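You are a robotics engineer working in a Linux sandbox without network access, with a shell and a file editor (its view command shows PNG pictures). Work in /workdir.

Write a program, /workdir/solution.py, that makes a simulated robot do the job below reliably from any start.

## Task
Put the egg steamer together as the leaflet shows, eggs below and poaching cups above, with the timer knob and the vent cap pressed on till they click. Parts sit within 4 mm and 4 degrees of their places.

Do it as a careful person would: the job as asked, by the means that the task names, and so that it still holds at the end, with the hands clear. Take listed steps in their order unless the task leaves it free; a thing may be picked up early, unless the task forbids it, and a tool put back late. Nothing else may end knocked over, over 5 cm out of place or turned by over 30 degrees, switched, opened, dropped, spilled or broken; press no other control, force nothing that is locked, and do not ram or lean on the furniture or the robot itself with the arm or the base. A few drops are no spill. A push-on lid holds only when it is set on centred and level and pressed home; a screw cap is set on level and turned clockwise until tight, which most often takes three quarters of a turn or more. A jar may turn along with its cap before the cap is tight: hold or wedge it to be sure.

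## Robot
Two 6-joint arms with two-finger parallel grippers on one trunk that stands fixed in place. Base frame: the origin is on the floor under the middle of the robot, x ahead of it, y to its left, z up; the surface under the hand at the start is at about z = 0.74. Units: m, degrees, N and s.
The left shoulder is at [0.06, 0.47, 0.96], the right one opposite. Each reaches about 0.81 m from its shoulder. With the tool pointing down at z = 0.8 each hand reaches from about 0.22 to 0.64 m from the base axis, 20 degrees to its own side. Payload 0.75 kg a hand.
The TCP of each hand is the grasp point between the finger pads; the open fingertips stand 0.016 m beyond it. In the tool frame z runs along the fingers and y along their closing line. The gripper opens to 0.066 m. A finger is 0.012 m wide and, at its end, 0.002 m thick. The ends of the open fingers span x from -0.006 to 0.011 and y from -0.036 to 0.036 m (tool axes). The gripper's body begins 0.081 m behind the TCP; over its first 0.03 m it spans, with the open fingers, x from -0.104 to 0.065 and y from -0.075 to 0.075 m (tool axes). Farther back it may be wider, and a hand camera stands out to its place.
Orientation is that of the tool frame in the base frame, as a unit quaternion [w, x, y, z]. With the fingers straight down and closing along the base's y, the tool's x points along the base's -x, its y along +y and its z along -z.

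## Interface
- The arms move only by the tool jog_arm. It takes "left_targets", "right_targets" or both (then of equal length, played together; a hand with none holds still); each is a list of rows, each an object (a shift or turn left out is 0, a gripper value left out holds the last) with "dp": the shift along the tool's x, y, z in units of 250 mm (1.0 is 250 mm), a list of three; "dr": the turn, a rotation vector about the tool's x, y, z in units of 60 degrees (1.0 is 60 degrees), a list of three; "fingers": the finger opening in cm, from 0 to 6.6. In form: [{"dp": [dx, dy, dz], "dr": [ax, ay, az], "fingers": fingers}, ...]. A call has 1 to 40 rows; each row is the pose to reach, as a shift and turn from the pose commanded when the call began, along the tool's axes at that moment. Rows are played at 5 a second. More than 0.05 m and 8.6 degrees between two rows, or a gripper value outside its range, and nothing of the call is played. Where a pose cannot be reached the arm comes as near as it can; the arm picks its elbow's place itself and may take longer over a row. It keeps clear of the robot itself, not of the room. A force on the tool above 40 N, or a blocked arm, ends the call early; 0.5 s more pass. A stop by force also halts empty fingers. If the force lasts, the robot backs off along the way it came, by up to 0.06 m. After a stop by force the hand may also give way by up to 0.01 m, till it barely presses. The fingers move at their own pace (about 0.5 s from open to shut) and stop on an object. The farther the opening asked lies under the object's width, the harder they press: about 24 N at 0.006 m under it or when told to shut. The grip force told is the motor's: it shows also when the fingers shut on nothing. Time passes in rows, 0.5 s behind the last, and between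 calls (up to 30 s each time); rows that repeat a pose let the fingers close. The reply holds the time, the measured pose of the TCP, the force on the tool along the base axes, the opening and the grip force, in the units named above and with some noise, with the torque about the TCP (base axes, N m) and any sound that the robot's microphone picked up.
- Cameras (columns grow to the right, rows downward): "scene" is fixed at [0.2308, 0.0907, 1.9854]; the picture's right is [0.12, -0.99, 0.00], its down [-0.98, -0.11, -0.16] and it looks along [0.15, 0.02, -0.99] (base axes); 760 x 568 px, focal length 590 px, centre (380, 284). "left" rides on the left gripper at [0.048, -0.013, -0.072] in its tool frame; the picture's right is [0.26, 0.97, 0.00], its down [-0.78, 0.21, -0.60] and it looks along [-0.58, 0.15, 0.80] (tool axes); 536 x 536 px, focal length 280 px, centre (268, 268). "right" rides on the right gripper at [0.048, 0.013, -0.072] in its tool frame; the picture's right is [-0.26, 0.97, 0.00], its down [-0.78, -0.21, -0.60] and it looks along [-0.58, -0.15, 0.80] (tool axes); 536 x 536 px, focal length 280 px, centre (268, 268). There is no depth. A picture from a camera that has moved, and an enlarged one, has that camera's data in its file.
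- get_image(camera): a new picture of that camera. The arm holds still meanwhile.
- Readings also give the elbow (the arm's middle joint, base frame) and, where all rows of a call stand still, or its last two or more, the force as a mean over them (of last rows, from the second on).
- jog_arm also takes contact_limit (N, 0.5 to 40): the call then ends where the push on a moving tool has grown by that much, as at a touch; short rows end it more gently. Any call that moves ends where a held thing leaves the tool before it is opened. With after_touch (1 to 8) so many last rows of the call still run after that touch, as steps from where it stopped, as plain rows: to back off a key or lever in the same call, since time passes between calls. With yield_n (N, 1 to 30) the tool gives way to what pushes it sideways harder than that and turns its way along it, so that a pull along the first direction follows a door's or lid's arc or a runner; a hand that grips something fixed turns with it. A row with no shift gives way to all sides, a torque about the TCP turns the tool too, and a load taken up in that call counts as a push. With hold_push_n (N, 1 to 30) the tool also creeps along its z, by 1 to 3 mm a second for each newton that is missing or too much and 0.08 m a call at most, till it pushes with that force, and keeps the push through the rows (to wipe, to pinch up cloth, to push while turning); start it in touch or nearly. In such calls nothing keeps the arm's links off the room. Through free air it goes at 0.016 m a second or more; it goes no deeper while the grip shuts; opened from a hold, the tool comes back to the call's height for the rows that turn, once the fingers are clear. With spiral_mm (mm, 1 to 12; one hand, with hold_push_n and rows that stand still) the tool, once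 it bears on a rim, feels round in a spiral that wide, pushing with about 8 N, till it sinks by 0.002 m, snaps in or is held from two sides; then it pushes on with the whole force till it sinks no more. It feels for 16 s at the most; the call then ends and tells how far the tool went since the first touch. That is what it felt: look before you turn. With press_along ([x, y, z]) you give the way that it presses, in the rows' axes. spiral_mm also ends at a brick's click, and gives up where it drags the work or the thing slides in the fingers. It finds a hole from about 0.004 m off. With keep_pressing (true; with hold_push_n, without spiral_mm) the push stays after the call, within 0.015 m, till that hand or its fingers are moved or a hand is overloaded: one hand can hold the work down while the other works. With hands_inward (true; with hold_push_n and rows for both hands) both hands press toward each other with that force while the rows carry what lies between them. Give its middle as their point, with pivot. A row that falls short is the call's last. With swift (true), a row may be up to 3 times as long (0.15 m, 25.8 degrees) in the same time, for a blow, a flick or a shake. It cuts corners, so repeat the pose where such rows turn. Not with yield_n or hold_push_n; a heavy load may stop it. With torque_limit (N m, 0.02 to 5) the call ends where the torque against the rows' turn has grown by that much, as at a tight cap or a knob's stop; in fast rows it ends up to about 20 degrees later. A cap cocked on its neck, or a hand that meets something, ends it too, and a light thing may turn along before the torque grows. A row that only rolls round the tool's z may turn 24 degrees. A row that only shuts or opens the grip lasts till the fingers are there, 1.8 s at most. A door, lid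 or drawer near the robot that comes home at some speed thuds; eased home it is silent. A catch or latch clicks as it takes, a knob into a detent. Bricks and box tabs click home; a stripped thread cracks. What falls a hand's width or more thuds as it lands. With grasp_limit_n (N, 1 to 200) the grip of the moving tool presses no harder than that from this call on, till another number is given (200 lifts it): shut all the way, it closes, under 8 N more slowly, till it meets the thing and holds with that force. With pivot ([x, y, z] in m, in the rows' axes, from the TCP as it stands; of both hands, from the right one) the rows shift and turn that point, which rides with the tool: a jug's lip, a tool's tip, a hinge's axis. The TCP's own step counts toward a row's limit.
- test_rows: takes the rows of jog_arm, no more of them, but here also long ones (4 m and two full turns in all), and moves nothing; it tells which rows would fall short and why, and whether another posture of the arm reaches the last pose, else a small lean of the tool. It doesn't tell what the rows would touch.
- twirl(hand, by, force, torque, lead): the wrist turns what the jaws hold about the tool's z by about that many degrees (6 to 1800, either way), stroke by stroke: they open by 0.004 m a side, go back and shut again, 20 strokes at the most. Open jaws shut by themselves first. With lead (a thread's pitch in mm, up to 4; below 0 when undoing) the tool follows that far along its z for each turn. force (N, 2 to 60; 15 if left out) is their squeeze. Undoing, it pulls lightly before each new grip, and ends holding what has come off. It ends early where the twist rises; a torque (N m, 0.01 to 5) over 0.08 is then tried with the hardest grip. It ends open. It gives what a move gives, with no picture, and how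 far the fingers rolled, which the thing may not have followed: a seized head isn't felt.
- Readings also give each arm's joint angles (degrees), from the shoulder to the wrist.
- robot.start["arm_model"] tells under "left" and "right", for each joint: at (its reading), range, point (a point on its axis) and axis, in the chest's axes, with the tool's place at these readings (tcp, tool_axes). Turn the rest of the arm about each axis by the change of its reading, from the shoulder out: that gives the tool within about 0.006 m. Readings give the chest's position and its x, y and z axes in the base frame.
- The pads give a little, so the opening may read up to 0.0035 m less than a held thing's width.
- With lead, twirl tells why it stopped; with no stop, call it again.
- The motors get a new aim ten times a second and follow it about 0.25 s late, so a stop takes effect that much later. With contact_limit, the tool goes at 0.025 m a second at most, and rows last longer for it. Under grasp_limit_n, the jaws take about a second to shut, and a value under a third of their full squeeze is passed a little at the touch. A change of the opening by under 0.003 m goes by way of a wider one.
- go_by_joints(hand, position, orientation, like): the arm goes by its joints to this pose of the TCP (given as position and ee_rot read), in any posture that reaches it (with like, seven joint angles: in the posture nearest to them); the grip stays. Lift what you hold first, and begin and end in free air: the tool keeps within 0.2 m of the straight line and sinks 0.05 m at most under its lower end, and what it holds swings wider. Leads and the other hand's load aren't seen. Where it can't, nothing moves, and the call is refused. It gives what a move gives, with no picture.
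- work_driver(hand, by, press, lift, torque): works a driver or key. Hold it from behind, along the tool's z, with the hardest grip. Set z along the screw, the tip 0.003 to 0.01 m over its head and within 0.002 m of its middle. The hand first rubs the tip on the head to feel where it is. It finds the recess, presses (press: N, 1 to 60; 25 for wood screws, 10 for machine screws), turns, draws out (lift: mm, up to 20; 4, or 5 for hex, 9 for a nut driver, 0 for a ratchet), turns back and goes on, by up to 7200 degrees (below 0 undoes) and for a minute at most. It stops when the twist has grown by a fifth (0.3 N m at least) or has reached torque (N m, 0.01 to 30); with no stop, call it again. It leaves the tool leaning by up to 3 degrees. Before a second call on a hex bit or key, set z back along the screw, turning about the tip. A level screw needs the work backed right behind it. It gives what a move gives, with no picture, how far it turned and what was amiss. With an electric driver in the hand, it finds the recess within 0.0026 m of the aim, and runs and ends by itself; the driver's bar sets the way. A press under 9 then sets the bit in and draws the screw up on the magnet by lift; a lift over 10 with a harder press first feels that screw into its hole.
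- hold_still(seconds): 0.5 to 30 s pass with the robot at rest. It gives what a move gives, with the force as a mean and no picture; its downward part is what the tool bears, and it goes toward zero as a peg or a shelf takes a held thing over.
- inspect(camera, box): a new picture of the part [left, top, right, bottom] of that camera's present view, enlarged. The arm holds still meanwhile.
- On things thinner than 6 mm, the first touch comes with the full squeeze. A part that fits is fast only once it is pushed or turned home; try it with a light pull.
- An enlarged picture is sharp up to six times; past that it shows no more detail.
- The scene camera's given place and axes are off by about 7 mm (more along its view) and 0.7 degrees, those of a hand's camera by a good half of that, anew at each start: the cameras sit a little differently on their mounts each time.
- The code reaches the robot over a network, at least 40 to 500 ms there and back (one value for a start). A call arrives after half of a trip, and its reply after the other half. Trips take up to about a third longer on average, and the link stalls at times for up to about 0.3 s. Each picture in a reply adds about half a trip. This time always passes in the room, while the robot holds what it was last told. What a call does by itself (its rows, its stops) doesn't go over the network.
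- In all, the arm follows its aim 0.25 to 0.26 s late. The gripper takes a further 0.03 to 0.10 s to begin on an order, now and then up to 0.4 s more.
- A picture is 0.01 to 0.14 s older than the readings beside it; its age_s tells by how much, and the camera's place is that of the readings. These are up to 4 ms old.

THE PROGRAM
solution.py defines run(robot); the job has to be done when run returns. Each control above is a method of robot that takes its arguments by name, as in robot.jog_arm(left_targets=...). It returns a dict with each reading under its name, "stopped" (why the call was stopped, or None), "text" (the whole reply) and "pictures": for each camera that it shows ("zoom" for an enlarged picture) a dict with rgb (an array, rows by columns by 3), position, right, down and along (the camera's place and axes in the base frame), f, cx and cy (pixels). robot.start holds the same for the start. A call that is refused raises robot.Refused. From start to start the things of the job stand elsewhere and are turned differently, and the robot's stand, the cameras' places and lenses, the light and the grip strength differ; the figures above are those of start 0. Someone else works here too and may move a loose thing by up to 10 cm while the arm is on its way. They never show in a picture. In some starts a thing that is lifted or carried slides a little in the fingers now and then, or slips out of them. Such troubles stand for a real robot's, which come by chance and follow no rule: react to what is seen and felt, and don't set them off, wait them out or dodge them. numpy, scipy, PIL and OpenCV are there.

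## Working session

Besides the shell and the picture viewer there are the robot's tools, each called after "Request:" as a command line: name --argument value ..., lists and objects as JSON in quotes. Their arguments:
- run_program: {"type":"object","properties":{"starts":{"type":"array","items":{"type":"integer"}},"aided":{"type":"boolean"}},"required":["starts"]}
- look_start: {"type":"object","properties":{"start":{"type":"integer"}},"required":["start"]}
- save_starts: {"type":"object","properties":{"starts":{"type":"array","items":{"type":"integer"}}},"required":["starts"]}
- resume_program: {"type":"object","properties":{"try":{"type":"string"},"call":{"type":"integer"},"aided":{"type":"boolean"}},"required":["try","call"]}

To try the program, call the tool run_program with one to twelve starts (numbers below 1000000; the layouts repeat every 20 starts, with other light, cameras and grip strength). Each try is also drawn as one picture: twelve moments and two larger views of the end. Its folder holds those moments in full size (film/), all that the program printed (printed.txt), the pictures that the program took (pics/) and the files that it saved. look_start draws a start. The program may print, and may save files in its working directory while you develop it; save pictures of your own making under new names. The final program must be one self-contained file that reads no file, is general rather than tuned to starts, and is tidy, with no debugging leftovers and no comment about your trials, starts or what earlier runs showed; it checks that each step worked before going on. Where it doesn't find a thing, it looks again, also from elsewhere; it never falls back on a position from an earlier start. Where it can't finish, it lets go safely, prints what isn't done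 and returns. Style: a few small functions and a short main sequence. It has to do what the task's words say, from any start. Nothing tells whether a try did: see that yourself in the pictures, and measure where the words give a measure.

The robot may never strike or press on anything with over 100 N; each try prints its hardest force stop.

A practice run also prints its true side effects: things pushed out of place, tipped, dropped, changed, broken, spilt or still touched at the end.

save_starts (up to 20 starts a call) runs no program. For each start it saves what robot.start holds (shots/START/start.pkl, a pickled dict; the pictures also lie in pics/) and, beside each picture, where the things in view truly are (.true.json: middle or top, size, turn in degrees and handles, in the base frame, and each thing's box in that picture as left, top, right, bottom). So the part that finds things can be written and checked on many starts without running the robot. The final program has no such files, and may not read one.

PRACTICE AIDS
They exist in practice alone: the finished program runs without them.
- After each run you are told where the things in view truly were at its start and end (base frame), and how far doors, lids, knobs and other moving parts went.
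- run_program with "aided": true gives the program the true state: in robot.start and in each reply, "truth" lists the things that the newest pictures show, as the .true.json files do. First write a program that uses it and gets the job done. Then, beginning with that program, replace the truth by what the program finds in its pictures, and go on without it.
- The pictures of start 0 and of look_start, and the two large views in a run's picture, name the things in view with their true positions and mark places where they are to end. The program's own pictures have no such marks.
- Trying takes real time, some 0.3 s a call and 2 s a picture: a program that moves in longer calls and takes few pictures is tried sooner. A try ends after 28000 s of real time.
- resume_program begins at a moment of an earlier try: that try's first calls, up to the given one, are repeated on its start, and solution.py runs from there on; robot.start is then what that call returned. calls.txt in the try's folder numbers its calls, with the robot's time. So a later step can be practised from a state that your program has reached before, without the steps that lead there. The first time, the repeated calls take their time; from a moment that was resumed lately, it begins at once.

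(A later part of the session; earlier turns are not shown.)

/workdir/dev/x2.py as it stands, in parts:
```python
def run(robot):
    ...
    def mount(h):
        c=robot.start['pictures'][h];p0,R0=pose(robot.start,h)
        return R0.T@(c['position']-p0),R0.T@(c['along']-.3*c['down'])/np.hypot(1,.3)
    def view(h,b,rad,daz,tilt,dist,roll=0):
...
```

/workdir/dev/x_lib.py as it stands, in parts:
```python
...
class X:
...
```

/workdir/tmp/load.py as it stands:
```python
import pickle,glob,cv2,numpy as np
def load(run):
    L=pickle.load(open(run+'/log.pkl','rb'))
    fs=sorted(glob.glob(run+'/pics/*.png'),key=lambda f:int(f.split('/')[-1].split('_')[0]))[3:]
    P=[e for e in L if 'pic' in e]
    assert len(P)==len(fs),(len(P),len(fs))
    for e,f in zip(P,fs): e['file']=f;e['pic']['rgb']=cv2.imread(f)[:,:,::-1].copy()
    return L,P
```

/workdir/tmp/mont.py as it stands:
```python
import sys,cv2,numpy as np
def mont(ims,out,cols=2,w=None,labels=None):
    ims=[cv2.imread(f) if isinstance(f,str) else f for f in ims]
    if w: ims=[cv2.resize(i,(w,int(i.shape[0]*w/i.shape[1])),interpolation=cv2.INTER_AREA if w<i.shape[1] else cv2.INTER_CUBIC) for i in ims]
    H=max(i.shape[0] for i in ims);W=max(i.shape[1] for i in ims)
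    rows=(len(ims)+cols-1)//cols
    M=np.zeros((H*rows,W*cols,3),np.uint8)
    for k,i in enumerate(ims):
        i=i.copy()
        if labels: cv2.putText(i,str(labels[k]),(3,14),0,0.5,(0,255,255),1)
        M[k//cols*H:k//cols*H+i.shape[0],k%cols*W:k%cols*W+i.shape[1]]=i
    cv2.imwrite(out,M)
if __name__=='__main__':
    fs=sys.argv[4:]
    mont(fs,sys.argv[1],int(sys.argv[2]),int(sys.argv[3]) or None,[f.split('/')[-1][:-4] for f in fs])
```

View /workdir/tmp/a.png

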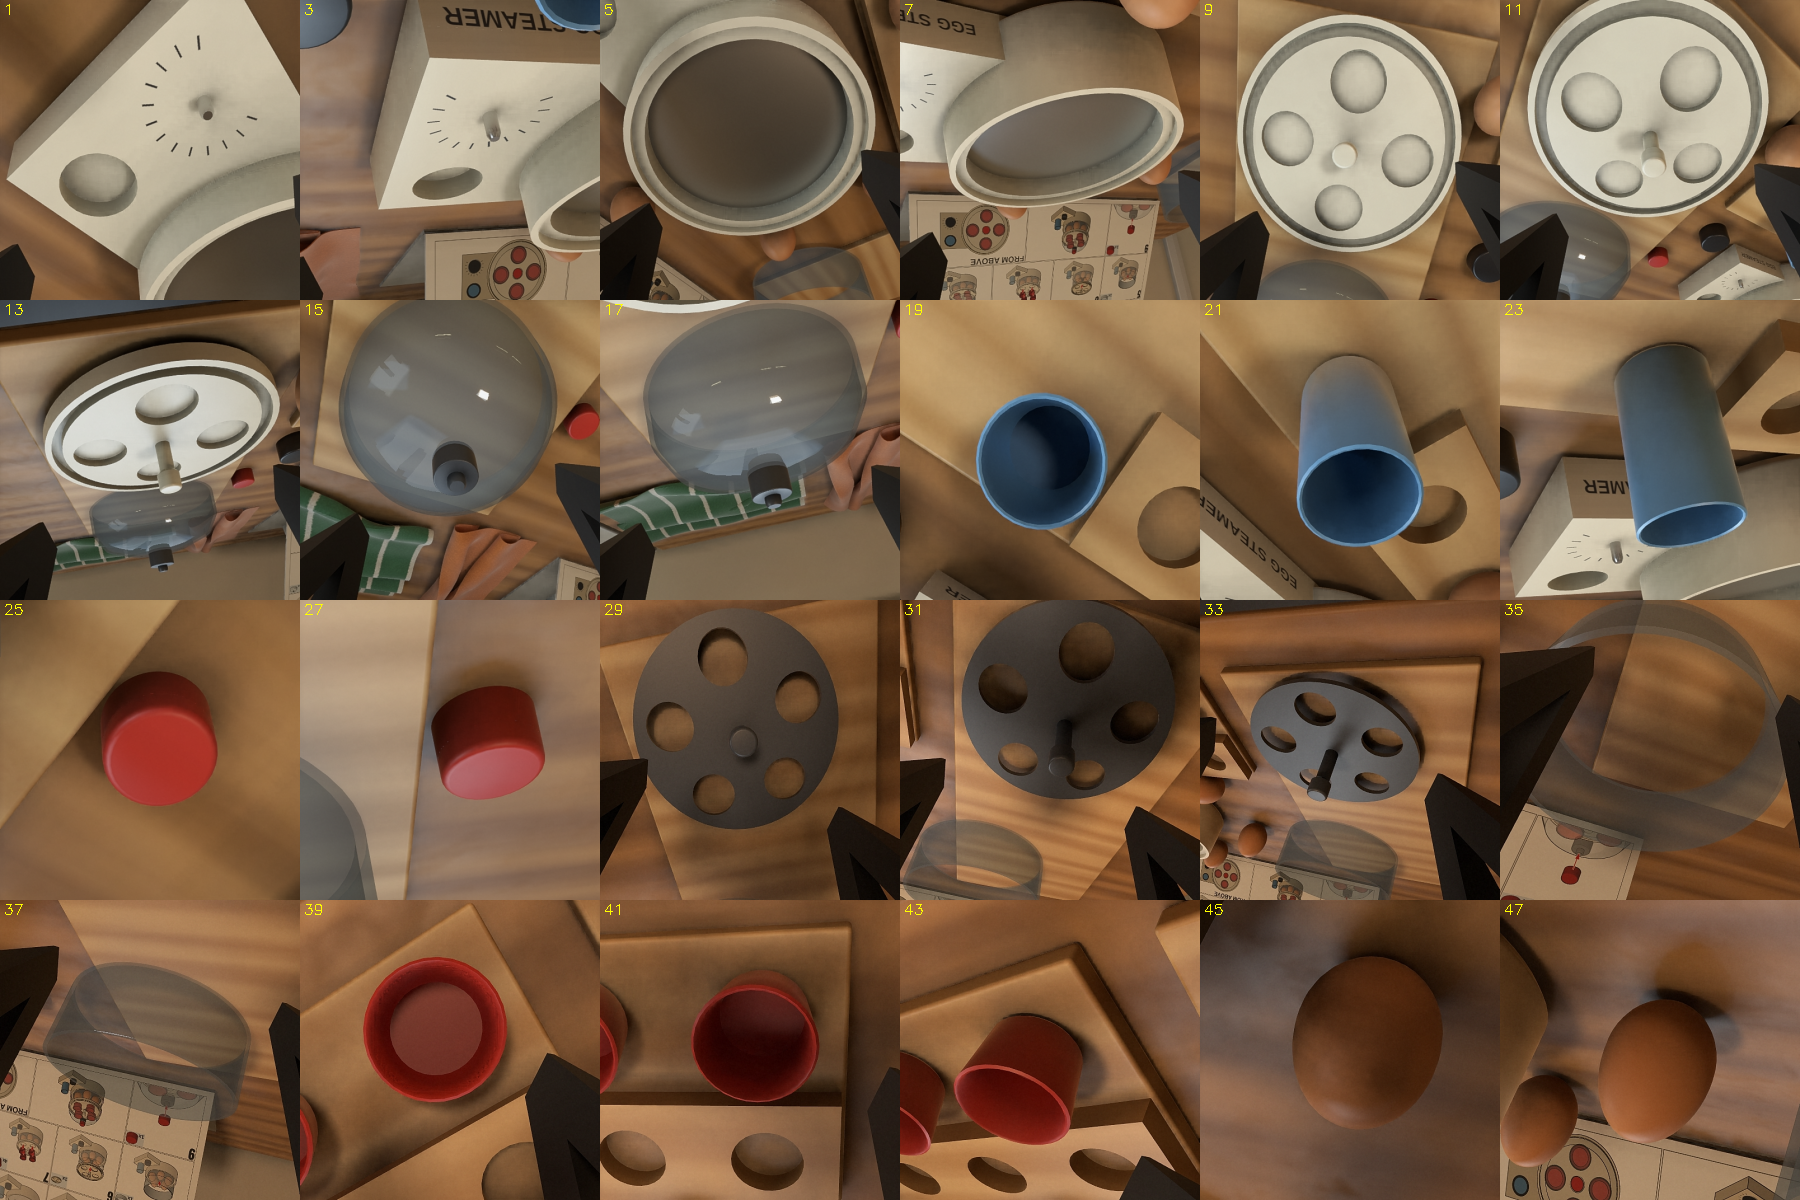

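View /workdir/tmp/b.png

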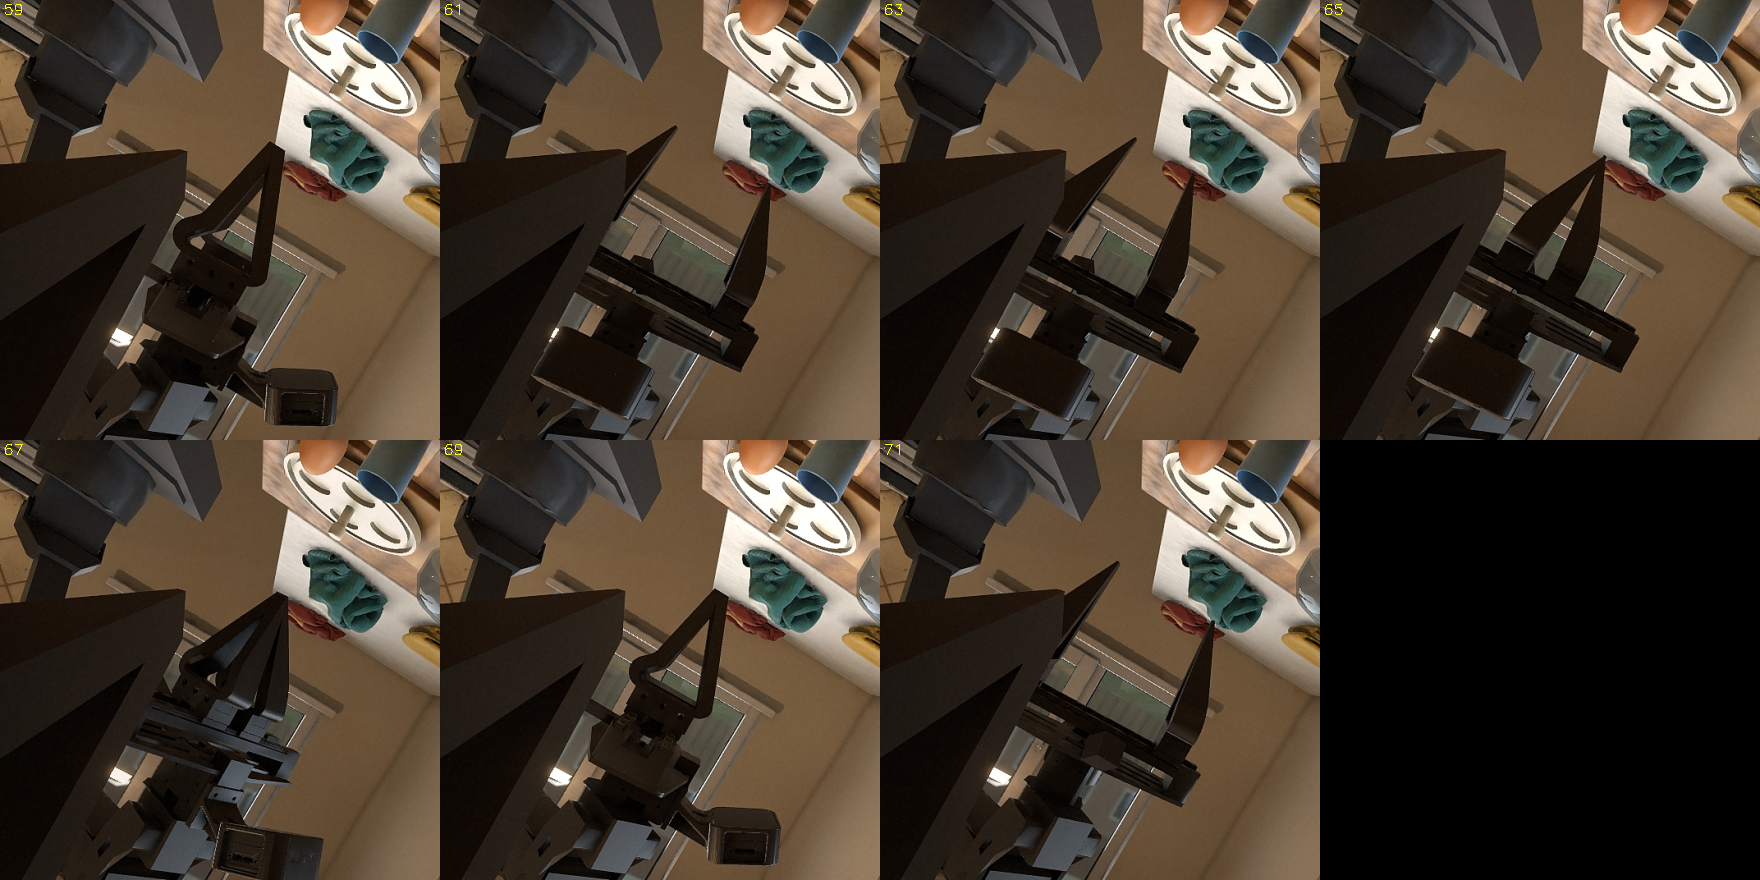

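```bash
cd /workdir; cat > dev/a_math.py <<'E'
"""Assembles the egg steamer in the leaflet's order. Lengths are in mm, angles in degrees."""
import itertools

import cv2
import numpy as np
from scipy.spatial import ConvexHull
from scipy.spatial.transform import Rotation

# ---------------------------------------------------------------- poses

UP = np.array([0.0, 0.0, 1.0])
norm = np.linalg.norm


def unit(v):
    return v / np.maximum(norm(v, axis=-1, keepdims=True), 1e-9)


def turn(vector):
    """Pose that turns about a rotation vector."""
    pose = np.eye(4)
    pose[:3, :3] = cv2.Rodrigues(np.radians(np.asarray(vector, float)))[0]
    return pose


def shift(*vector):
    pose = np.eye(4)
    pose[:3, 3] = np.ravel(vector)
    return pose


def rot_y(angle):
    return turn([0, angle, 0])


def rot_z(angle):
    return turn([0, 0, angle])


def inv(pose):
    back = np.eye(4)
    back[:3, :3] = pose[:3, :3].T
    back[:3, 3] = -pose[:3, 3] @ pose[:3, :3]
    return back


def apply(pose, points):
    return np.asarray(points) @ pose[:3, :3].T + pose[:3, 3]


def from_twist(twist):
    """Pose from a shift (first three) and a rotation vector (last three)."""
    return shift(twist[:3]) @ turn(twist[3:])


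def to_twist(pose):
    return np.r_[pose[:3, 3], Rotation.from_matrix(pose[:3, :3]).as_rotvec(degrees=True)]


def between(a, b, share):
    step = to_twist(inv(a) @ b)
    return a @ from_twist(step * share)


def angle_between(a, b):
    return np.degrees(np.arctan2(norm(np.cross(a, b)), np.dot(a, b)))


def swing(a, b):
    """Shortest turn that takes direction a to direction b."""
    return turn(unit(np.cross(a, b) + [1e-8, 0, 0]) * angle_between(a, b))


def heading(v):
    return np.degrees(np.arctan2(v[1], v[0]))


def polar(radius, angle, z=0.0):
    a = np.radians(angle)
    return np.stack(np.broadcast_arrays(radius * np.cos(a), radius * np.sin(a), z), -1)


def tilt(pose):
    return angle_between(pose[:3, 2], UP)


E
cat > dev/b_shape.py <<'E'
# ---------------------------------------------------------------- shapes

class Lathe:
    """Solid of revolution from a closed (radius, height) outline, kept as a distance table."""
    CELL = 0.2
    PAD = 25.0

    def __init__(self, outline, at=(0, 0)):
        outline = np.array(outline, float)
        self.at = np.array(at, float)
        self.low = np.array([0.0, outline[:, 1].min() - self.PAD])
        self.high = outline.max(0) + self.PAD
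        columns, rows = ((self.high - self.low) / self.CELL).astype(int) + 2
        solid = np.zeros((rows, columns), np.uint8)
        cv2.fillPoly(solid, [np.int32((outline - self.low) / self.CELL * 16)], 1, shift=4)
        self.table = self.CELL * (cv2.distanceTransform(1 - solid, cv2.DIST_L2, 0)
                                  - cv2.distanceTransform(solid, cv2.DIST_L2, 0) + solid)

    def __call__(self, p):
        r, z = np.hypot(p[..., 0] - self.at[0], p[..., 1] - self.at[1]), p[..., 2]
        near_r, near_z = np.minimum(r, self.high[0]), np.clip(z, self.low[1], self.high[1])
        row = ((near_z - self.low[1]) / self.CELL + 0.5).astype(int)
        column = (near_r / self.CELL + 0.5).astype(int)
        return self.table[row, column] + np.hypot(r - near_r, z - near_z)


class Block:
    """Convex solid spanned by its corners."""

    def __init__(self, corners):
        self.corners = np.array(corners, float)
        self.planes = np.unique(ConvexHull(self.corners).equations.round(4), axis=0)

    def __call__(self, p):
        return (p @ self.planes[:, :3].T + self.planes[:, 3]).max(-1)


def box(xs, ys, zs):
    return Block(list(itertools.product(xs, ys, zs)))


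def rod(radius, bottom, top, at=(0, 0)):
    return Lathe([(0, bottom), (radius, bottom), (radius, top), (0, top)], at)


# An edge is a function of the eye's place; it gives points and their tangents.

def rim(radius, z, at=(0, 0)):
    angles = np.linspace(0, 360, int(14 * np.sqrt(round(radius))), endpoint=False)
    found = polar(radius, angles, z) + [at[0], at[1], 0], polar(1, angles + 90)
    return lambda eye: found


def line(a, b, count=None):
    a, b = np.array(a, float), np.array(b, float)
    count = count or int(3 * np.sqrt(round(norm(b - a)))) + 1
    found = a + (np.arange(count)[:, None] + 0.5) / count * (b - a), np.tile(unit(b - a), (count, 1))
    return lambda eye: found


def flanks(r0, z0, r1, z1, at=(0, 0)):
    """The two contour lines of a cone."""
    centre = np.array([at[0], at[1], 0.0])

    def edge(eye):
        eye = eye - centre
        cosine = (r0 + (r1 - r0) * (eye[2] - z0) / (z1 - z0)) / max(norm(eye[:2]), 1e-6)
        if abs(cosine) >= 0.98:
            return np.empty((0, 3)), np.empty((0, 3))
        angles = heading(eye) + np.degrees(np.arccos(cosine)) * np.array([1, -1])
        pair = [line(centre + polar(r0, a, z0), centre + polar(r1, a, z1))(eye) for a in angles]
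        return np.vstack([pair[0][0], pair[1][0]]), np.vstack([pair[0][1], pair[1][1]])
    return edge


def contour(profile, count=120):
    """The outline of a convex solid of revolution."""
    profile = np.array(profile, float)
    cloud = polar(profile[:, :1], np.arange(0, 360, 4), profile[:, 1:]).reshape(-1, 3)

    def edge(eye):
        rays = (cloud - eye) @ swing(UP, cloud.mean(0) - eye)[:3, :3]
        flat = np.float32(1000 * rays[:, :2] / np.maximum(rays[:, 2:], 1))
        order = cv2.convexHull(flat, returnPoints=False).ravel()
        order = np.r_[order, order[0]]
        run = np.r_[0, np.cumsum(norm(np.diff(flat[order], axis=0), axis=1))]

        def along(offset):
            stations = (np.arange(count) + offset) % count / count * run[-1]
            return np.stack([np.interp(stations, run, c) for c in cloud[order].T], -1)
        return along(0), unit(unit(along(0.7) - eye) - unit(along(-0.7) - eye))
    return edge


class Shape:
    def __init__(self, solids, edges, cuts=()):
        self.solids, self.edges, self.cuts = solids, edges, cuts

    def distance(self, points):
        gap = self.solids[0](points)
        for solid in self.solids[1:]:
            gap = np.minimum(gap, solid(points))
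        for cut in self.cuts:
            gap = np.maximum(gap, -cut(points))
        return gap

    def outline(self, eye):
        found = [edge(eye) for edge in self.edges]
        which = np.concatenate([np.full(len(f[0]), i) for i, f in enumerate(found)])
        return np.vstack([f[0] for f in found]), np.vstack([f[1] for f in found]), which

    def hides(self, points, eye, margin=-0.3):
        """Which points this solid hides from the eye."""
        rays, lengths = unit(eye - points), norm(eye - points, axis=1)
        run = np.full(len(points), 0.8)
        hidden = np.zeros(len(points), bool)
        active = np.arange(len(points))
        for _ in range(60):
            if not len(active):
                break
            gap = self.distance(points[active] + rays[active] * run[active, None]) - margin
            hidden[active] = gap < 0
            run[active] += np.maximum(gap, 0.8 + 0.02 * run[active])
            active = active[(gap >= 0) & (run[active] < lengths[active] - 15)]
        return hidden


E
cat > tmp/fitlib.py <<'E'
import sys;sys.path.insert(0,'/workdir/tmp')
for f in ('a_math','b_shape'): exec(open(f'/workdir/dev/{f}.py').read())
from load import *
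from mont import mont
np.set_printoptions(precision=2,suppress=True,linewidth=200)
class Cam:
    def __init__(s,p):
        T=np.eye(4);M=np.c_[p['right'],p['down'],p['along']];u,_,v=np.linalg.svd(M);T[:3,:3]=u@v;T[:3,3]=np.array(p['position'])*1000
        s.pose=T;s.told=T.copy();s.f=p['f'];s.c=np.array([p['cx'],p['cy']])-0.5;s.rgb=p['rgb']
        s.img=cv2.GaussianBlur(np.sqrt(p['rgb'].astype(np.float32)+8)*20,(0,0),0.8)
    def proj(s,X): return s.c+s.f*X[...,:2]/np.maximum(X[...,2:],1)
def peaks(cam,u,n,rng):
    k=np.arange(-rng-1,rng+2);t=np.c_[-n[:,1],n[:,0]]
    prof=0
    for o in(-1.5,0,1.5):
        q=np.float32(u[:,None]+n[:,None]*k[None,:,None]+t[:,None]*o)
        prof=prof+cv2.remap(cam.img,q[...,0],q[...,1],cv2.INTER_LINEAR,borderMode=cv2.BORDER_REPLICATE)/3
    g=norm(prof[:,2:]-prof[:,:-2],axis=2)/2
    k=k[1:-1];pk=np.zeros_like(g,bool);pk[:,1:-1]=(g[:,1:-1]>g[:,:-2])&(g[:,1:-1]>=g[:,2:])
    sc=np.where(pk,g**2/(g+6),0)*np.exp(-.5*(k/(rng*.5))**2)
    j=np.clip(sc.argmax(1),1,len(k)-2);i=np.arange(len(u));a,b,c=g[i,j-1],g[i,j],g[i,j+1]
    off=k[j]+np.clip(.5*(a-c)/np.minimum(a-2*b+c,-1e-6),-1,1)
    return off,np.where(sc.max(1)>0,b**2/(b**2+25),0)
def sample(cam,shape,T,mask=None):
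    M=inv(cam.pose)@T;eye=inv(M)[:3,3]
    P,t,w=shape.outline(eye);X=apply(M,P);u=cam.proj(X);d=unit(cam.proj(apply(M,P+.1*t))-u)
    H,W=cam.rgb.shape[:2]
    ok=~shape.hides(P,eye)&(X[:,2]>10)&(u[:,0]>3)&(u[:,0]<W-4)&(u[:,1]>3)&(u[:,1]<H-4)
    if mask is not None: ok&=~mask(X)
    return P,u,np.c_[d[:,1],-d[:,0]],ok,w
def fingermask(side):
    polys=[np.array([[182,228],[200,255],[150,536],[-50,536],[-50,350]]),np.array([[352,184],[600,205],[600,600],[510,520],[355,225]])]
    def m(X):
        u=268+279.8*X[:,:2]/X[:,2:]
        if side=='left': u[:,0]=536-u[:,0]
        return np.array([any(cv2.pointPolygonTest(p.astype(np.float32),(float(a),float(b)),True)>-16 for p in polys) for a,b in u])
    return m if side!='scene' else None
def coarse(cam,shape,T,mask,rng=40):
    P,u,n,ok,_=sample(cam,shape,T,mask);u,n=u[ok],n[ok]
    im=cv2.GaussianBlur(cam.img,(0,0),1.5);gx=cv2.Sobel(im,-1,1,0)/8;gy=cv2.Sobel(im,-1,0,1)/8
    S=np.zeros((2*rng+1,)*2);b=np.round(np.arctan2(n[:,1],n[:,0])/np.pi*8).astype(int)%8
    for k in range(8):
        c,s=np.cos(k*np.pi/8),np.sin(k*np.pi/8);a=norm(gx*c+gy*s,axis=2);o=norm(-gx*s+gy*c,axis=2)
        m=np.pad((a-o)/(a+o+4),rng)
        for x,y in np.round(u[b==k]).astype(int): S+=m[y:y+2*rng+1,x:x+2*rng+1]
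    S=cv2.GaussianBlur(S,(0,0),1.5)
    y,x=np.unravel_index(S.argmax(),S.shape);c=u.mean(0)
    a=np.r_[(c-cam.c)/cam.f,1];b=np.r_[(c+[x-rng,y-rng]-cam.c)/cam.f,1]
    cam.pose=cam.pose@swing(b,a)
def bundle(cams,masks,make,dims,free,T,rngs,verbose=True,sig=(15,4)):
    """refine camera poses and the free dimensions"""
    for rng in rngs:
        shape=make(dims);alt=[make({**dims,k:dims[k]+1e-3},False) for k in free]
        nf=len(free);N=nf+6*len(cams);H=np.zeros((N,N));g=np.zeros(N);res=[]
        H[:nf,:nf]=np.eye(nf)/9
        for i,(cam,mask) in enumerate(zip(cams,masks)):
            Ti=T[i] if isinstance(T,list) else T
            P,u,n,ok,wh=sample(cam,shape,Ti,mask);M=inv(cam.pose)@Ti;eye=inv(M)[:3,3]
            sl=np.r_[np.arange(nf),nf+6*i+np.arange(6)]
            W=np.diag(1/np.repeat(sig,3)**2.);H[np.ix_(sl[nf:],sl[nf:])]+=W;g[sl[nf:]]-=W@to_twist(inv(inv(cam.told)@Ti)@M)
            if ok.sum()<5: res.append(9);continue
            off,w=peaks(cam,u[ok],n[ok],rng);cam.off=(off,w,wh[ok])
            w=w/(1+(off/(rng*.25))**2)**2*4
            J=[]
            for a in alt:
                Q=a.outline(eye)[0]
                J.append(((cam.proj(apply(M,Q[ok]))-u[ok])*n[ok]).sum(1)/1e-3 if len(Q)==len(P) else 0*off)
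            for k in range(6): J.append(((cam.proj(apply(M@from_twist(np.eye(6)[k]*1e-3),P[ok]))-u[ok])*n[ok]).sum(1)/1e-3)
            J=np.array(J).T
            H[np.ix_(sl,sl)]+=J.T@(J*w[:,None]);g[sl]+=J.T@(w*off);res.append(np.median(abs(off)));cam.H=(J.T@(J*w[:,None]))[nf:,nf:];cam.res=res[-1]
        x=np.linalg.solve(H,g)
        for k,v in zip(free,x): dims[k]+=v
        for i,cam in enumerate(cams):
            Ti=T[i] if isinstance(T,list) else T
            cam.pose=Ti@inv(inv(cam.pose)@Ti@from_twist(x[nf+6*i:nf+6*i+6]))
    if verbose:
        sd=np.sqrt(np.diag(np.linalg.inv(H)))
        print(np.array(res));print(', '.join(f'{k}={dims[k]:.2f}({s:.2f})' for k,s in zip(free,sd)))
def draw(cam,shape,T,mask=None,im=None,k=1,col=(0,255,0)):
    if im is None: im=cv2.resize(cam.rgb[:,:,::-1],None,fx=k,fy=k,interpolation=cv2.INTER_CUBIC)
    P,u,n,ok,_=sample(cam,shape,T,mask)
    for x,y in (u[ok]+.5)*k-.5: cv2.circle(im,(int(x*8),int(y*8)),6,col,-1,cv2.LINE_AA,3)
    return im
BASE=dict(R=91,top=65,Ri=85.6,ledge=57,Rl=78,floor=35,px=162,py=56,py2=56,ph=30,wx=127,wy=28,wr=19,sx=127,sy=-26,sr=2.5,st=42,wz=18)
def base(d,solid=True):
    class D: locals().update(d)
    D=type('D',(),d)
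    e=[rim(D.R,D.top),rim(D.Ri,D.top),rim(D.Rl,D.ledge),rim(D.Rl,D.floor),rim(D.R,0),flanks(D.R,0,D.R,D.top),rim(D.wr,D.ph,(D.wx,D.wy)),
       line((75,D.py,D.ph),(D.px,D.py,D.ph)),line((75,-D.py2,D.ph),(D.px,-D.py2,D.ph)),line((D.px,D.py,D.ph),(D.px,-D.py2,D.ph)),
       line((75,D.py,0),(D.px,D.py,0)),line((75,-D.py2,0),(D.px,-D.py2,0)),line((D.px,D.py,0),(D.px,-D.py2,0)),line((D.px,D.py,0),(D.px,D.py,D.ph)),line((D.px,-D.py2,0),(D.px,-D.py2,D.ph)),
       rim(D.sr,D.st,(D.sx,D.sy)),flanks(D.sr,D.ph,D.sr,D.st,(D.sx,D.sy))]
    if not solid: return Shape([],e)
    return Shape([Lathe([(0,0),(D.R,0),(D.R,D.top),(D.Ri,D.top),(D.Ri,D.ledge),(D.Rl,D.ledge),(D.Rl,D.floor),(0,D.floor)]),box((70,D.px),(-D.py2,D.py),(0,D.ph)),rod(D.sr,0,D.st,(D.sx,D.sy))],e,[rod(D.wr,D.wz,50,(D.wx,D.wy))])
E
cat > tmp/f1.py <<'E'
from fitlib import *
L,P=load('runs/003_start2')
T=shift(530,-5+35.5,740)@rot_z(-90)
cams=[Cam(e['pic']) for e in P[1:]];masks=[fingermask(e['cam']) for e in P[1:]]
d=dict(BASE);s=base(d)
ims=[draw(cams[i],s,T,masks[i]) for i in (0,3,8)]
for c,m in zip(cams,masks): coarse(c,s,T,m)
bundle(cams,masks,base,d,[],T,[10,8,8,6])
bundle(cams,masks,base,d,[k for k in d if k not in('R','wz','sr','st','sx','sy')],T,[8,8,6,6,5,4,4,3,3])
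ims+=[draw(cams[i],base(d),T,masks[i]) for i in (0,3,8)]
mont(ims,'tmp/a.png',3)
E
rm tmp/a.png; time python3 tmp/f1.py
```

```text
[0.89 0.98 0.86 0.96 1.37 1.58 1.25 1.13 0.93 0.71 1.04 0.63 0.62 1.68 1.31 0.55 1.18 1.29 1.11 1.74 1.25 0.79 0.92 0.91 0.68 1.09 0.91 1.05 0.56 0.68 0.95 0.73]

[0.11 0.21 0.14 0.18 0.32 0.12 0.25 0.22 0.33 0.3  0.17 0.14 0.16 0.7  0.68 0.12 0.23 0.68 0.77 1.04 0.54 0.57 0.63 0.27 0.19 0.15 0.17 0.61 0.12 0.13 0.75 0.37]
top=61.14(0.08), Ri=86.24(0.01), ledge=54.05(0.08), Rl=77.68(0.01), floor=36.86(0.08), px=162.17(0.04), py=54.12(0.09), py2=57.98(0.05), ph=30.25(0.07), wx=128.37(0.05), wy=26.84(0.08), wr=18.81(0.03)
real	0m9.466s
user	0m9.272s
sys	0m0.592s
```

View /workdir/tmp/a.png

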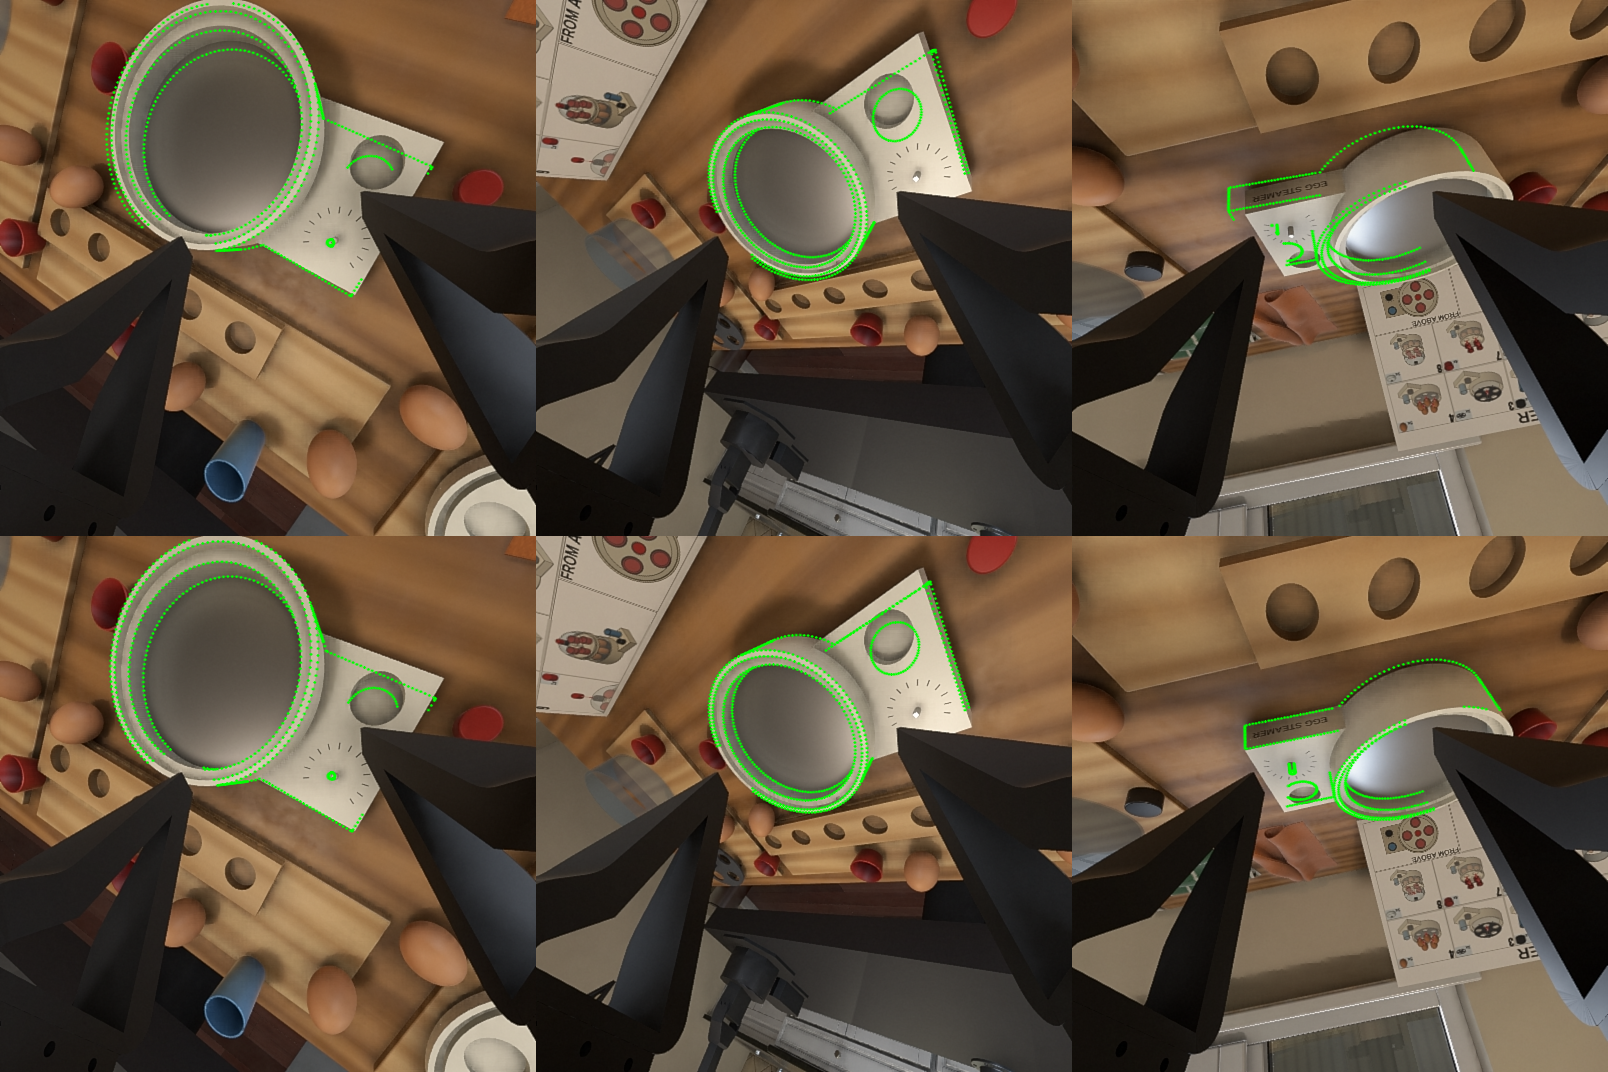

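```bash
cd /workdir; python3 - <<'E'
s=open('tmp/fitlib.py').read()
i=s.index('BASE=dict')
s=s[:i]+'''BASE=dict(R=91,top=65,bot=3,Ri=86.2,ledge=57.5,Rl=77.7,floor=40.5,px=162,py=68,py2=58,ph=34,wx=128,wy=37,wr=18.8,sx=127,sy=-24,sr=3,st=46,wz=22,tr=24)
def base(d,solid=True):
    D=type('D',(),d);b=D.bot
    e=[rim(D.R,D.top),rim(D.Ri,D.top),rim(D.Rl,D.ledge),rim(D.Rl,D.floor),rim(D.R,b),flanks(D.R,b,D.R,D.top),rim(D.wr,D.ph,(D.wx,D.wy)),
       line((65,D.py,D.ph),(D.px,D.py,D.ph)),line((72,-D.py2,D.ph),(D.px,-D.py2,D.ph)),line((D.px,D.py,D.ph),(D.px,-D.py2,D.ph)),
       line((65,D.py,b),(D.px,D.py,b)),line((72,-D.py2,b),(D.px,-D.py2,b)),line((D.px,D.py,b),(D.px,-D.py2,b)),line((D.px,D.py,b),(D.px,D.py,D.ph)),line((D.px,-D.py2,b),(D.px,-D.py2,D.ph)),
       rim(D.sr,D.st,(D.sx,D.sy)),flanks(D.sr,D.ph,D.sr,D.st,(D.sx,D.sy))]
    if not solid: return Shape([],e)
    return Shape([Lathe([(0,b),(D.R,b),(D.R,D.top),(D.Ri,D.top),(D.Ri,D.ledge),(D.Rl,D.ledge),(D.Rl,D.floor),(0,D.floor)]),box((80,D.px),(-D.py2,D.py),(b,D.ph)),rod(D.sr,b,D.st,(D.sx,D.sy))],e,[rod(D.wr,D.wz,50,(D.wx,D.wy))])
'''
open('tmp/fitlib.py','w').write(s)
E
cat > tmp/f1.py <<'E'
from fitlib import *
cams=[];masks=[];Ts=[];E=[]
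for run,c in (('runs/003_start2',(530,-5)),('runs/003_start10',(513,-8))):
    L,P=load(run)
    for e in P[1:]:
        cams.append(Cam(e['pic']));masks.append(fingermask(e['cam']));Ts.append(shift(c[0],c[1]+35.5,740)@rot_z(-90));e['run']=run;e['prev']=[l for l in L[:[id(a) for a in L].index(id(e))] if l.get('h')==e['cam']][-2]['r'];E.append(e)
L,P=load('runs/004_start10')
for i in (1,3,5,7): cams.append(Cam(P[i]['pic']));masks.append(fingermask('right'));Ts.append(Ts[-1])
d=dict(BASE);s=base(d)
for c,m,T in zip(cams,masks,Ts): coarse(c,s,T,m,60)
bundle(cams,masks,base,d,[],Ts,[16,12,10,8,8,6],0)
bundle(cams,masks,base,d,[k for k in d if k not in('R','wz','top','tr')],Ts,[10,10,8,8,8,6,6,5,4,4,3,3,2,2])
ims=[draw(cams[i],base(d),Ts[i],masks[i]) for i in (-4,-3,-2)]
mont(ims,'tmp/a.png',3)
for e,c,T in zip(E,cams,Ts): del e['pic']['rgb'];e.update(true=c.pose,told=c.told,H=c.H,res=c.res,T=T)
pickle.dump(E,open('tmp/poses1.pkl','wb'))
E
rm tmp/a.png; time python3 tmp/f1.py
```

```text
[0.07 0.1  0.09 0.1  0.12 0.09 0.11 0.1  0.15 0.12 0.11 0.11 0.1  0.09 0.09 0.07 0.44 0.06 0.09 0.1  0.12 0.12 0.58 0.1  0.13 0.11 0.11 0.27 0.12 0.11 0.1  0.34 0.07 0.12 0.1  0.09 0.09 0.1  0.11
 0.09 0.11 0.11 0.12 0.09 0.08 0.09 0.07 0.07 0.08 0.07 0.26 0.09 0.11 0.8  0.18 0.08 0.15 0.11 0.09 0.08 0.09 0.08 0.06 0.08 0.22 0.11 0.12 0.1 ]
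bot=3.19(0.05), Ri=86.29(0.01), ledge=57.93(0.01), Rl=77.74(0.01), floor=40.53(0.02), px=162.06(0.02), py=62.05(0.04), py2=62.16(0.03), ph=34.10(0.03), wx=127.91(0.02), wy=33.85(0.04), wr=19.16(0.01), sx=128.14(0.03), sy=-29.90(0.04), sr=2.41(0.02), st=44.24(0.06)
real	0m28.889s
user	0m27.674s
sys	0m1.502s
```

View /workdir/tmp/a.png

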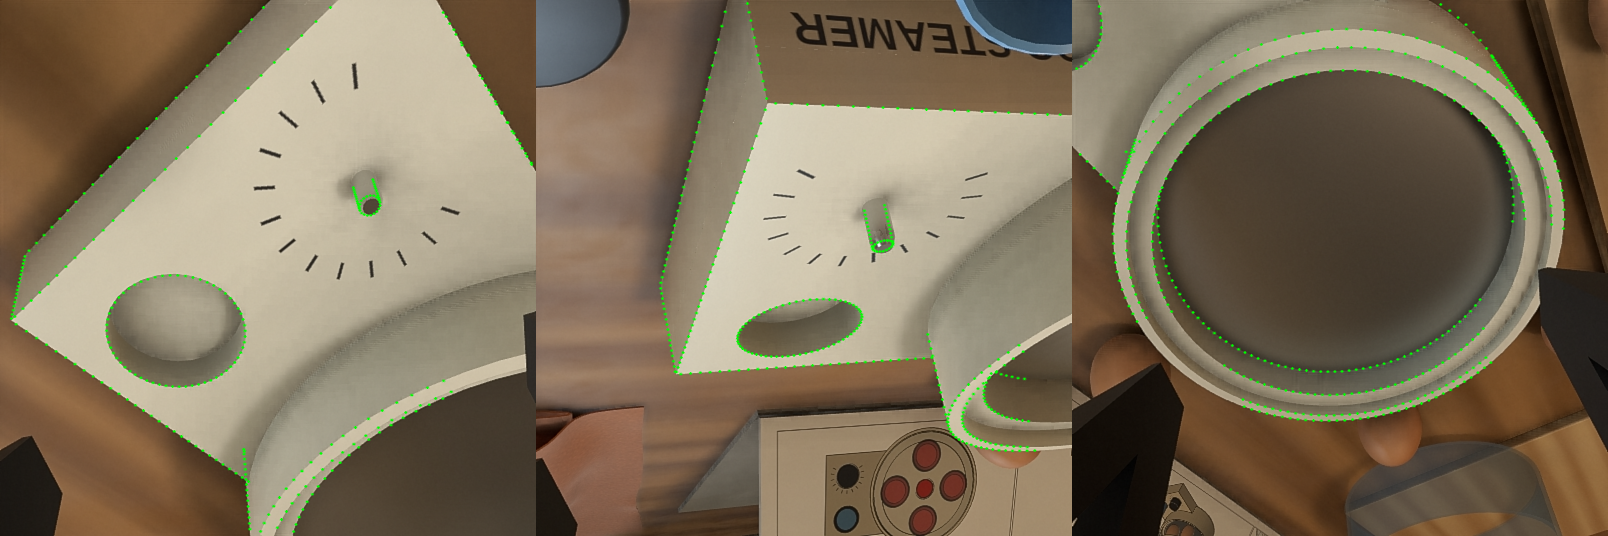

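```bash
cd /workdir; cat > tmp/kin.py <<'E'
from fitlib import *
from scipy.optimize import least_squares
SH={'left':np.array([60,470,960.]),'right':np.array([60,-470,960.])}
def frames(s,q):
    A=shift(SH[s])@rot_z(q[0]);B=A@rot_y(q[1]);C=B@shift(60,0,300)@rot_y(q[2]);D=C@shift(0,0,200)@rot_z(q[3]);E=D@shift(0,0,100)@rot_y(q[4]);F=E@rot_z(q[5])@shift(0,0,199.7)
    return A,B,C,D,E,F
def fk(s,q): return frames(s,q)[-1]
def ik(s,T):
    w=T[:3,3]-T[:3,2]*199.7-SH[s];r=np.hypot(w[0],w[1]);d=np.hypot(r,w[2]);a=np.hypot(60,300);b=300
    e=np.arccos(min(1,(d*d-a*a-b*b)/(2*a*b)));u=np.arctan2(r,w[2])-np.arctan2(b*np.sin(e),a+b*np.cos(e));o=np.arctan(.2)
    q=np.degrees([np.arctan2(w[1],w[0]),u-o,e+o]);M=(rot_z(q[0])@rot_y(q[1]+q[2])).T@T
    return np.r_[q,np.degrees([np.arctan2(M[1,2],M[0,2]),np.arccos(M[2,2]),np.arctan2(M[2,1],-M[2,0])])]
def pose(r,s):
    w,x,y,z=r[s+'_ee_rot'];T=shift(np.array(r[s+'_position'])*1000);T[:3,:3]=Rotation.from_quat([x,y,z,w]).as_matrix();return T
AX=[2,1,1,2,1,2]
def grav(s,q,cx=-10,cz=-105):
    F=frames(s,q)
    m=[(1,.79,[20,0,240]),(2,.32,[0,0,105]),(3,.41,[0,0,51]),(4,.11,[0,0,47]),(5,.70,[cx,0,cz])]
    return np.array([sum(np.cross(apply(F[k],c)-F[j][:3,3],[0,0,-9.81e-3*mm])@F[j][:3,AX[j]] for k,mm,c in m if k>=j) for j in range(6)])
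E
cat > tmp/f2.py <<'E'
from kin import *
E=pickle.load(open('tmp/poses1.pkl','rb'))
for run in ('runs/003_start2','runs/003_start10'):
  for s in SH:
    D=[e for e in E if e['run']==run and e['cam']==s and e['res']<.2]
    for e in D: e['q']=ik(s,pose(e['r'],s));e['g']=grav(s,e['q']);e['dir']=np.sign(e['q']-ik(s,pose(e['prev'],s)))
    Ms=[inv(pose(e['r'],s))@e['told'] for e in D];M=Ms[0]@from_twist(np.mean([to_twist(inv(Ms[0])@m) for m in Ms],0))
    print(run,s,len(D),to_twist(M),np.std([to_twist(inv(M)@m) for m in Ms],0))
    def dev(x): return np.array([ik(s,e['true']@inv(shift(x[:3])@M@turn(x[3:6])))-e['q'] for e in D])
    def f(x):
        return np.r_[np.ravel([to_twist(inv(fk(s,e['q']+x[6:12]+x[12:18]*e['g']+x[18:24]*e['dir']))@e['true']@inv(shift(x[:3])@M@turn(x[3:6])))*[1,1,1,3,3,3] for e in D]),x[:3]/4,x[3:6]*2,x[6:]*.1]
    r=least_squares(f,np.zeros(24));print(r.x.reshape(4,6));print('rms',r.fun[:-24].reshape(-1,6).std(0)/[1,1,1,3,3,3])
    if run.endswith('t2') and s=='right':
        for e,d in zip(D,dev(r.x)): print(e['q'].round(0),d,e['g'][1:],e['dir'])
E
python3 tmp/f2.py
```

```text
runs/003_start2 left 12 [ 48.3  -12.82 -72.52 -31.16 -24.    72.44] [0.42 0.52 0.33 0.07 0.07 0.05]
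[[ 5.52 -2.14 -0.99 -0.33  0.23  0.18]
 [-0.56 -1.91  0.38  0.28 -2.5   0.01]
 [-0.    0.07  0.45  0.81 -0.79  1.63]
 [ 0.04 -0.03 -0.08  0.08  0.09  0.13]]
rms [0.71 1.06 0.48 0.22 0.2  0.07]
runs/003_start2 right 16 [ 48.28  12.78 -72.19 -25.71 -33.37 100.74] [0.4  0.29 0.22 0.06 0.06 0.07]
[[ 2.93 -0.46 -3.48 -0.19 -0.27 -0.17]
 [-0.45  1.14 -0.1   0.49  1.77  2.78]
 [ 0.   -0.04 -0.31 -0.39  0.59  0.18]
 [-0.02  0.07  0.07 -0.01  0.03 -0.02]]
rms [0.38 0.62 0.24 0.2  0.15 0.09]
[ 38.  27.  87.  17.  34. 167.] [-0.41  0.92 -1.53  0.31  2.21  3.1 ] [ 7.58  3.75 -0.11  0.3  -0.01] [-1. -1.  1.  1. -1.  1.]
[ 56.  16.  98. -43.  43. -71.] [-0.69  0.68 -1.05  0.72  1.5   2.27] [ 6.54  3.71  0.24  0.16 -0.03] [ 1. -1.  1. -1.  1. -1.]
[  38.   24.   83.    0.   37. -121.] [-0.44  0.81 -1.22  0.66  1.83  2.58] [ 7.52  3.94 -0.06  0.39 -0.03] [-1.  1. -1.  1. -1. -1.]
[  32.   40.   50.   15.   69. -134.] [-0.33  1.26 -2.18  0.34  2.47  3.17] [ 8.84  3.93 -0.22  0.2  -0.03] [-1.  1. -1.  1.  1. -1.]
[ 37.  27.  86.  -3.  46. -70.] [-0.43  0.79 -1.24  0.56  1.91  2.64] [ 7.52  3.69 -0.04  0.27 -0.02] [ 1. -1.  1. -1. -1.  1.]
[  39.   37.   65.   13.   65. -101.] [-0.46  0.95 -1.58  0.53  2.2   2.91] [ 8.47  3.8  -0.21  0.14 -0.02] [ 1.  1. -1.  1.  1. -1.]
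[ 34.  52.  34.   5.  90. -79.] [-0.35  1.85 -3.43  0.39  3.11  2.99] [ 9.45  3.78 -0.13  0.07 -0.  ] [-1.  1. -1. -1.  1.  1.]
[50. 43. 43. -3. 87.  8.] [-0.45  1.34 -2.42  0.45  2.65  2.81] [ 9.02  3.87  0.04  0.16 -0.  ] [ 1. -1.  1. -1. -1.  1.]
[ 62.  23.  90. -23.  50.  65.] [-0.57  0.48 -0.68  0.47  1.37  2.63] [7.18 3.68 0.24 0.2  0.  ] [ 1. -1.  1. -1. -1.  1.]
[ 49.  16. 101.   1.  34.  31.] [-0.58  0.61 -0.73  0.98  1.44  2.12] [6.5  3.72 0.02 0.39 0.02] [-1. -1.  1.  1. -1. -1.]
[42. 27. 73. 13. 59. 24.] [-0.37  0.87 -1.41  0.33  2.1   3.01] [ 7.8   3.97 -0.1   0.3   0.02] [-1.  1. -1.  1.  1. -1.]
[50. 41. 43. -3. 75. 84.] [-0.58  1.85 -3.54  0.75  3.37  2.58] [8.98 3.96 0.1  0.26 0.02] [ 1.  1. -1. -1.  1.  1.]
[ 54.  37.  60.  -2.  60. 103.] [-0.51  0.98 -1.79  0.56  2.37  2.69] [8.66 3.95 0.09 0.26 0.03] [ 1. -1.  1.  1. -1.  1.]
[ 57.  39.  60. -24.  56. 168.] [-0.51  0.87 -1.51  0.58  1.92  2.5 ] [8.8  3.91 0.26 0.2  0.03] [ 1.  1. -1. -1. -1.  1.]
[ 50.  27.  88. -13.  26. 161.] [-0.52  0.76 -1.33  0.98  2.02  2.27] [7.63 3.78 0.09 0.38 0.03] [-1. -1.  1.  1. -1. -1.]
[ 40.  27.  92.  52.  21. 101.] [-0.44  0.83 -1.43 -0.3   2.18  3.65] [ 7.55  3.71 -0.14  0.22  0.01] [-1. -1.  1.  1. -1. -1.]
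runs/003_start10 left 14 [ 48.18 -12.77 -72.23 -31.14 -23.96  72.38] [0.6  0.55 0.27 0.06 0.06 0.04]
[[ 1.59  0.09 -4.76  0.15  0.06  0.04]
 [-1.79 -0.72 -2.79  3.37 -3.15 -0.41]
 [ 0.   -0.04  1.18  0.53 -0.38 -2.01]
 [ 0.01 -0.01  0.02  0.03  0.02  0.05]]
rms [0.58 0.94 0.48 0.21 0.22 0.1 ]
runs/003_start10 right 16 [ 48.38  12.84 -72.3  -25.7  -33.37 100.75] [0.44 0.41 0.26 0.06 0.05 0.05]
[[ 0.29 -0.07  2.02 -0.18 -0.52 -0.39]
 [-0.53 -0.46  0.56  1.57 -0.08 -0.58]
 [ 0.    0.   -0.02  0.26 -0.57  0.24]
 [ 0.   -0.07 -0.15  0.02 -0.1  -0.01]]
rms [0.38 0.42 0.3  0.12 0.09 0.06]
```

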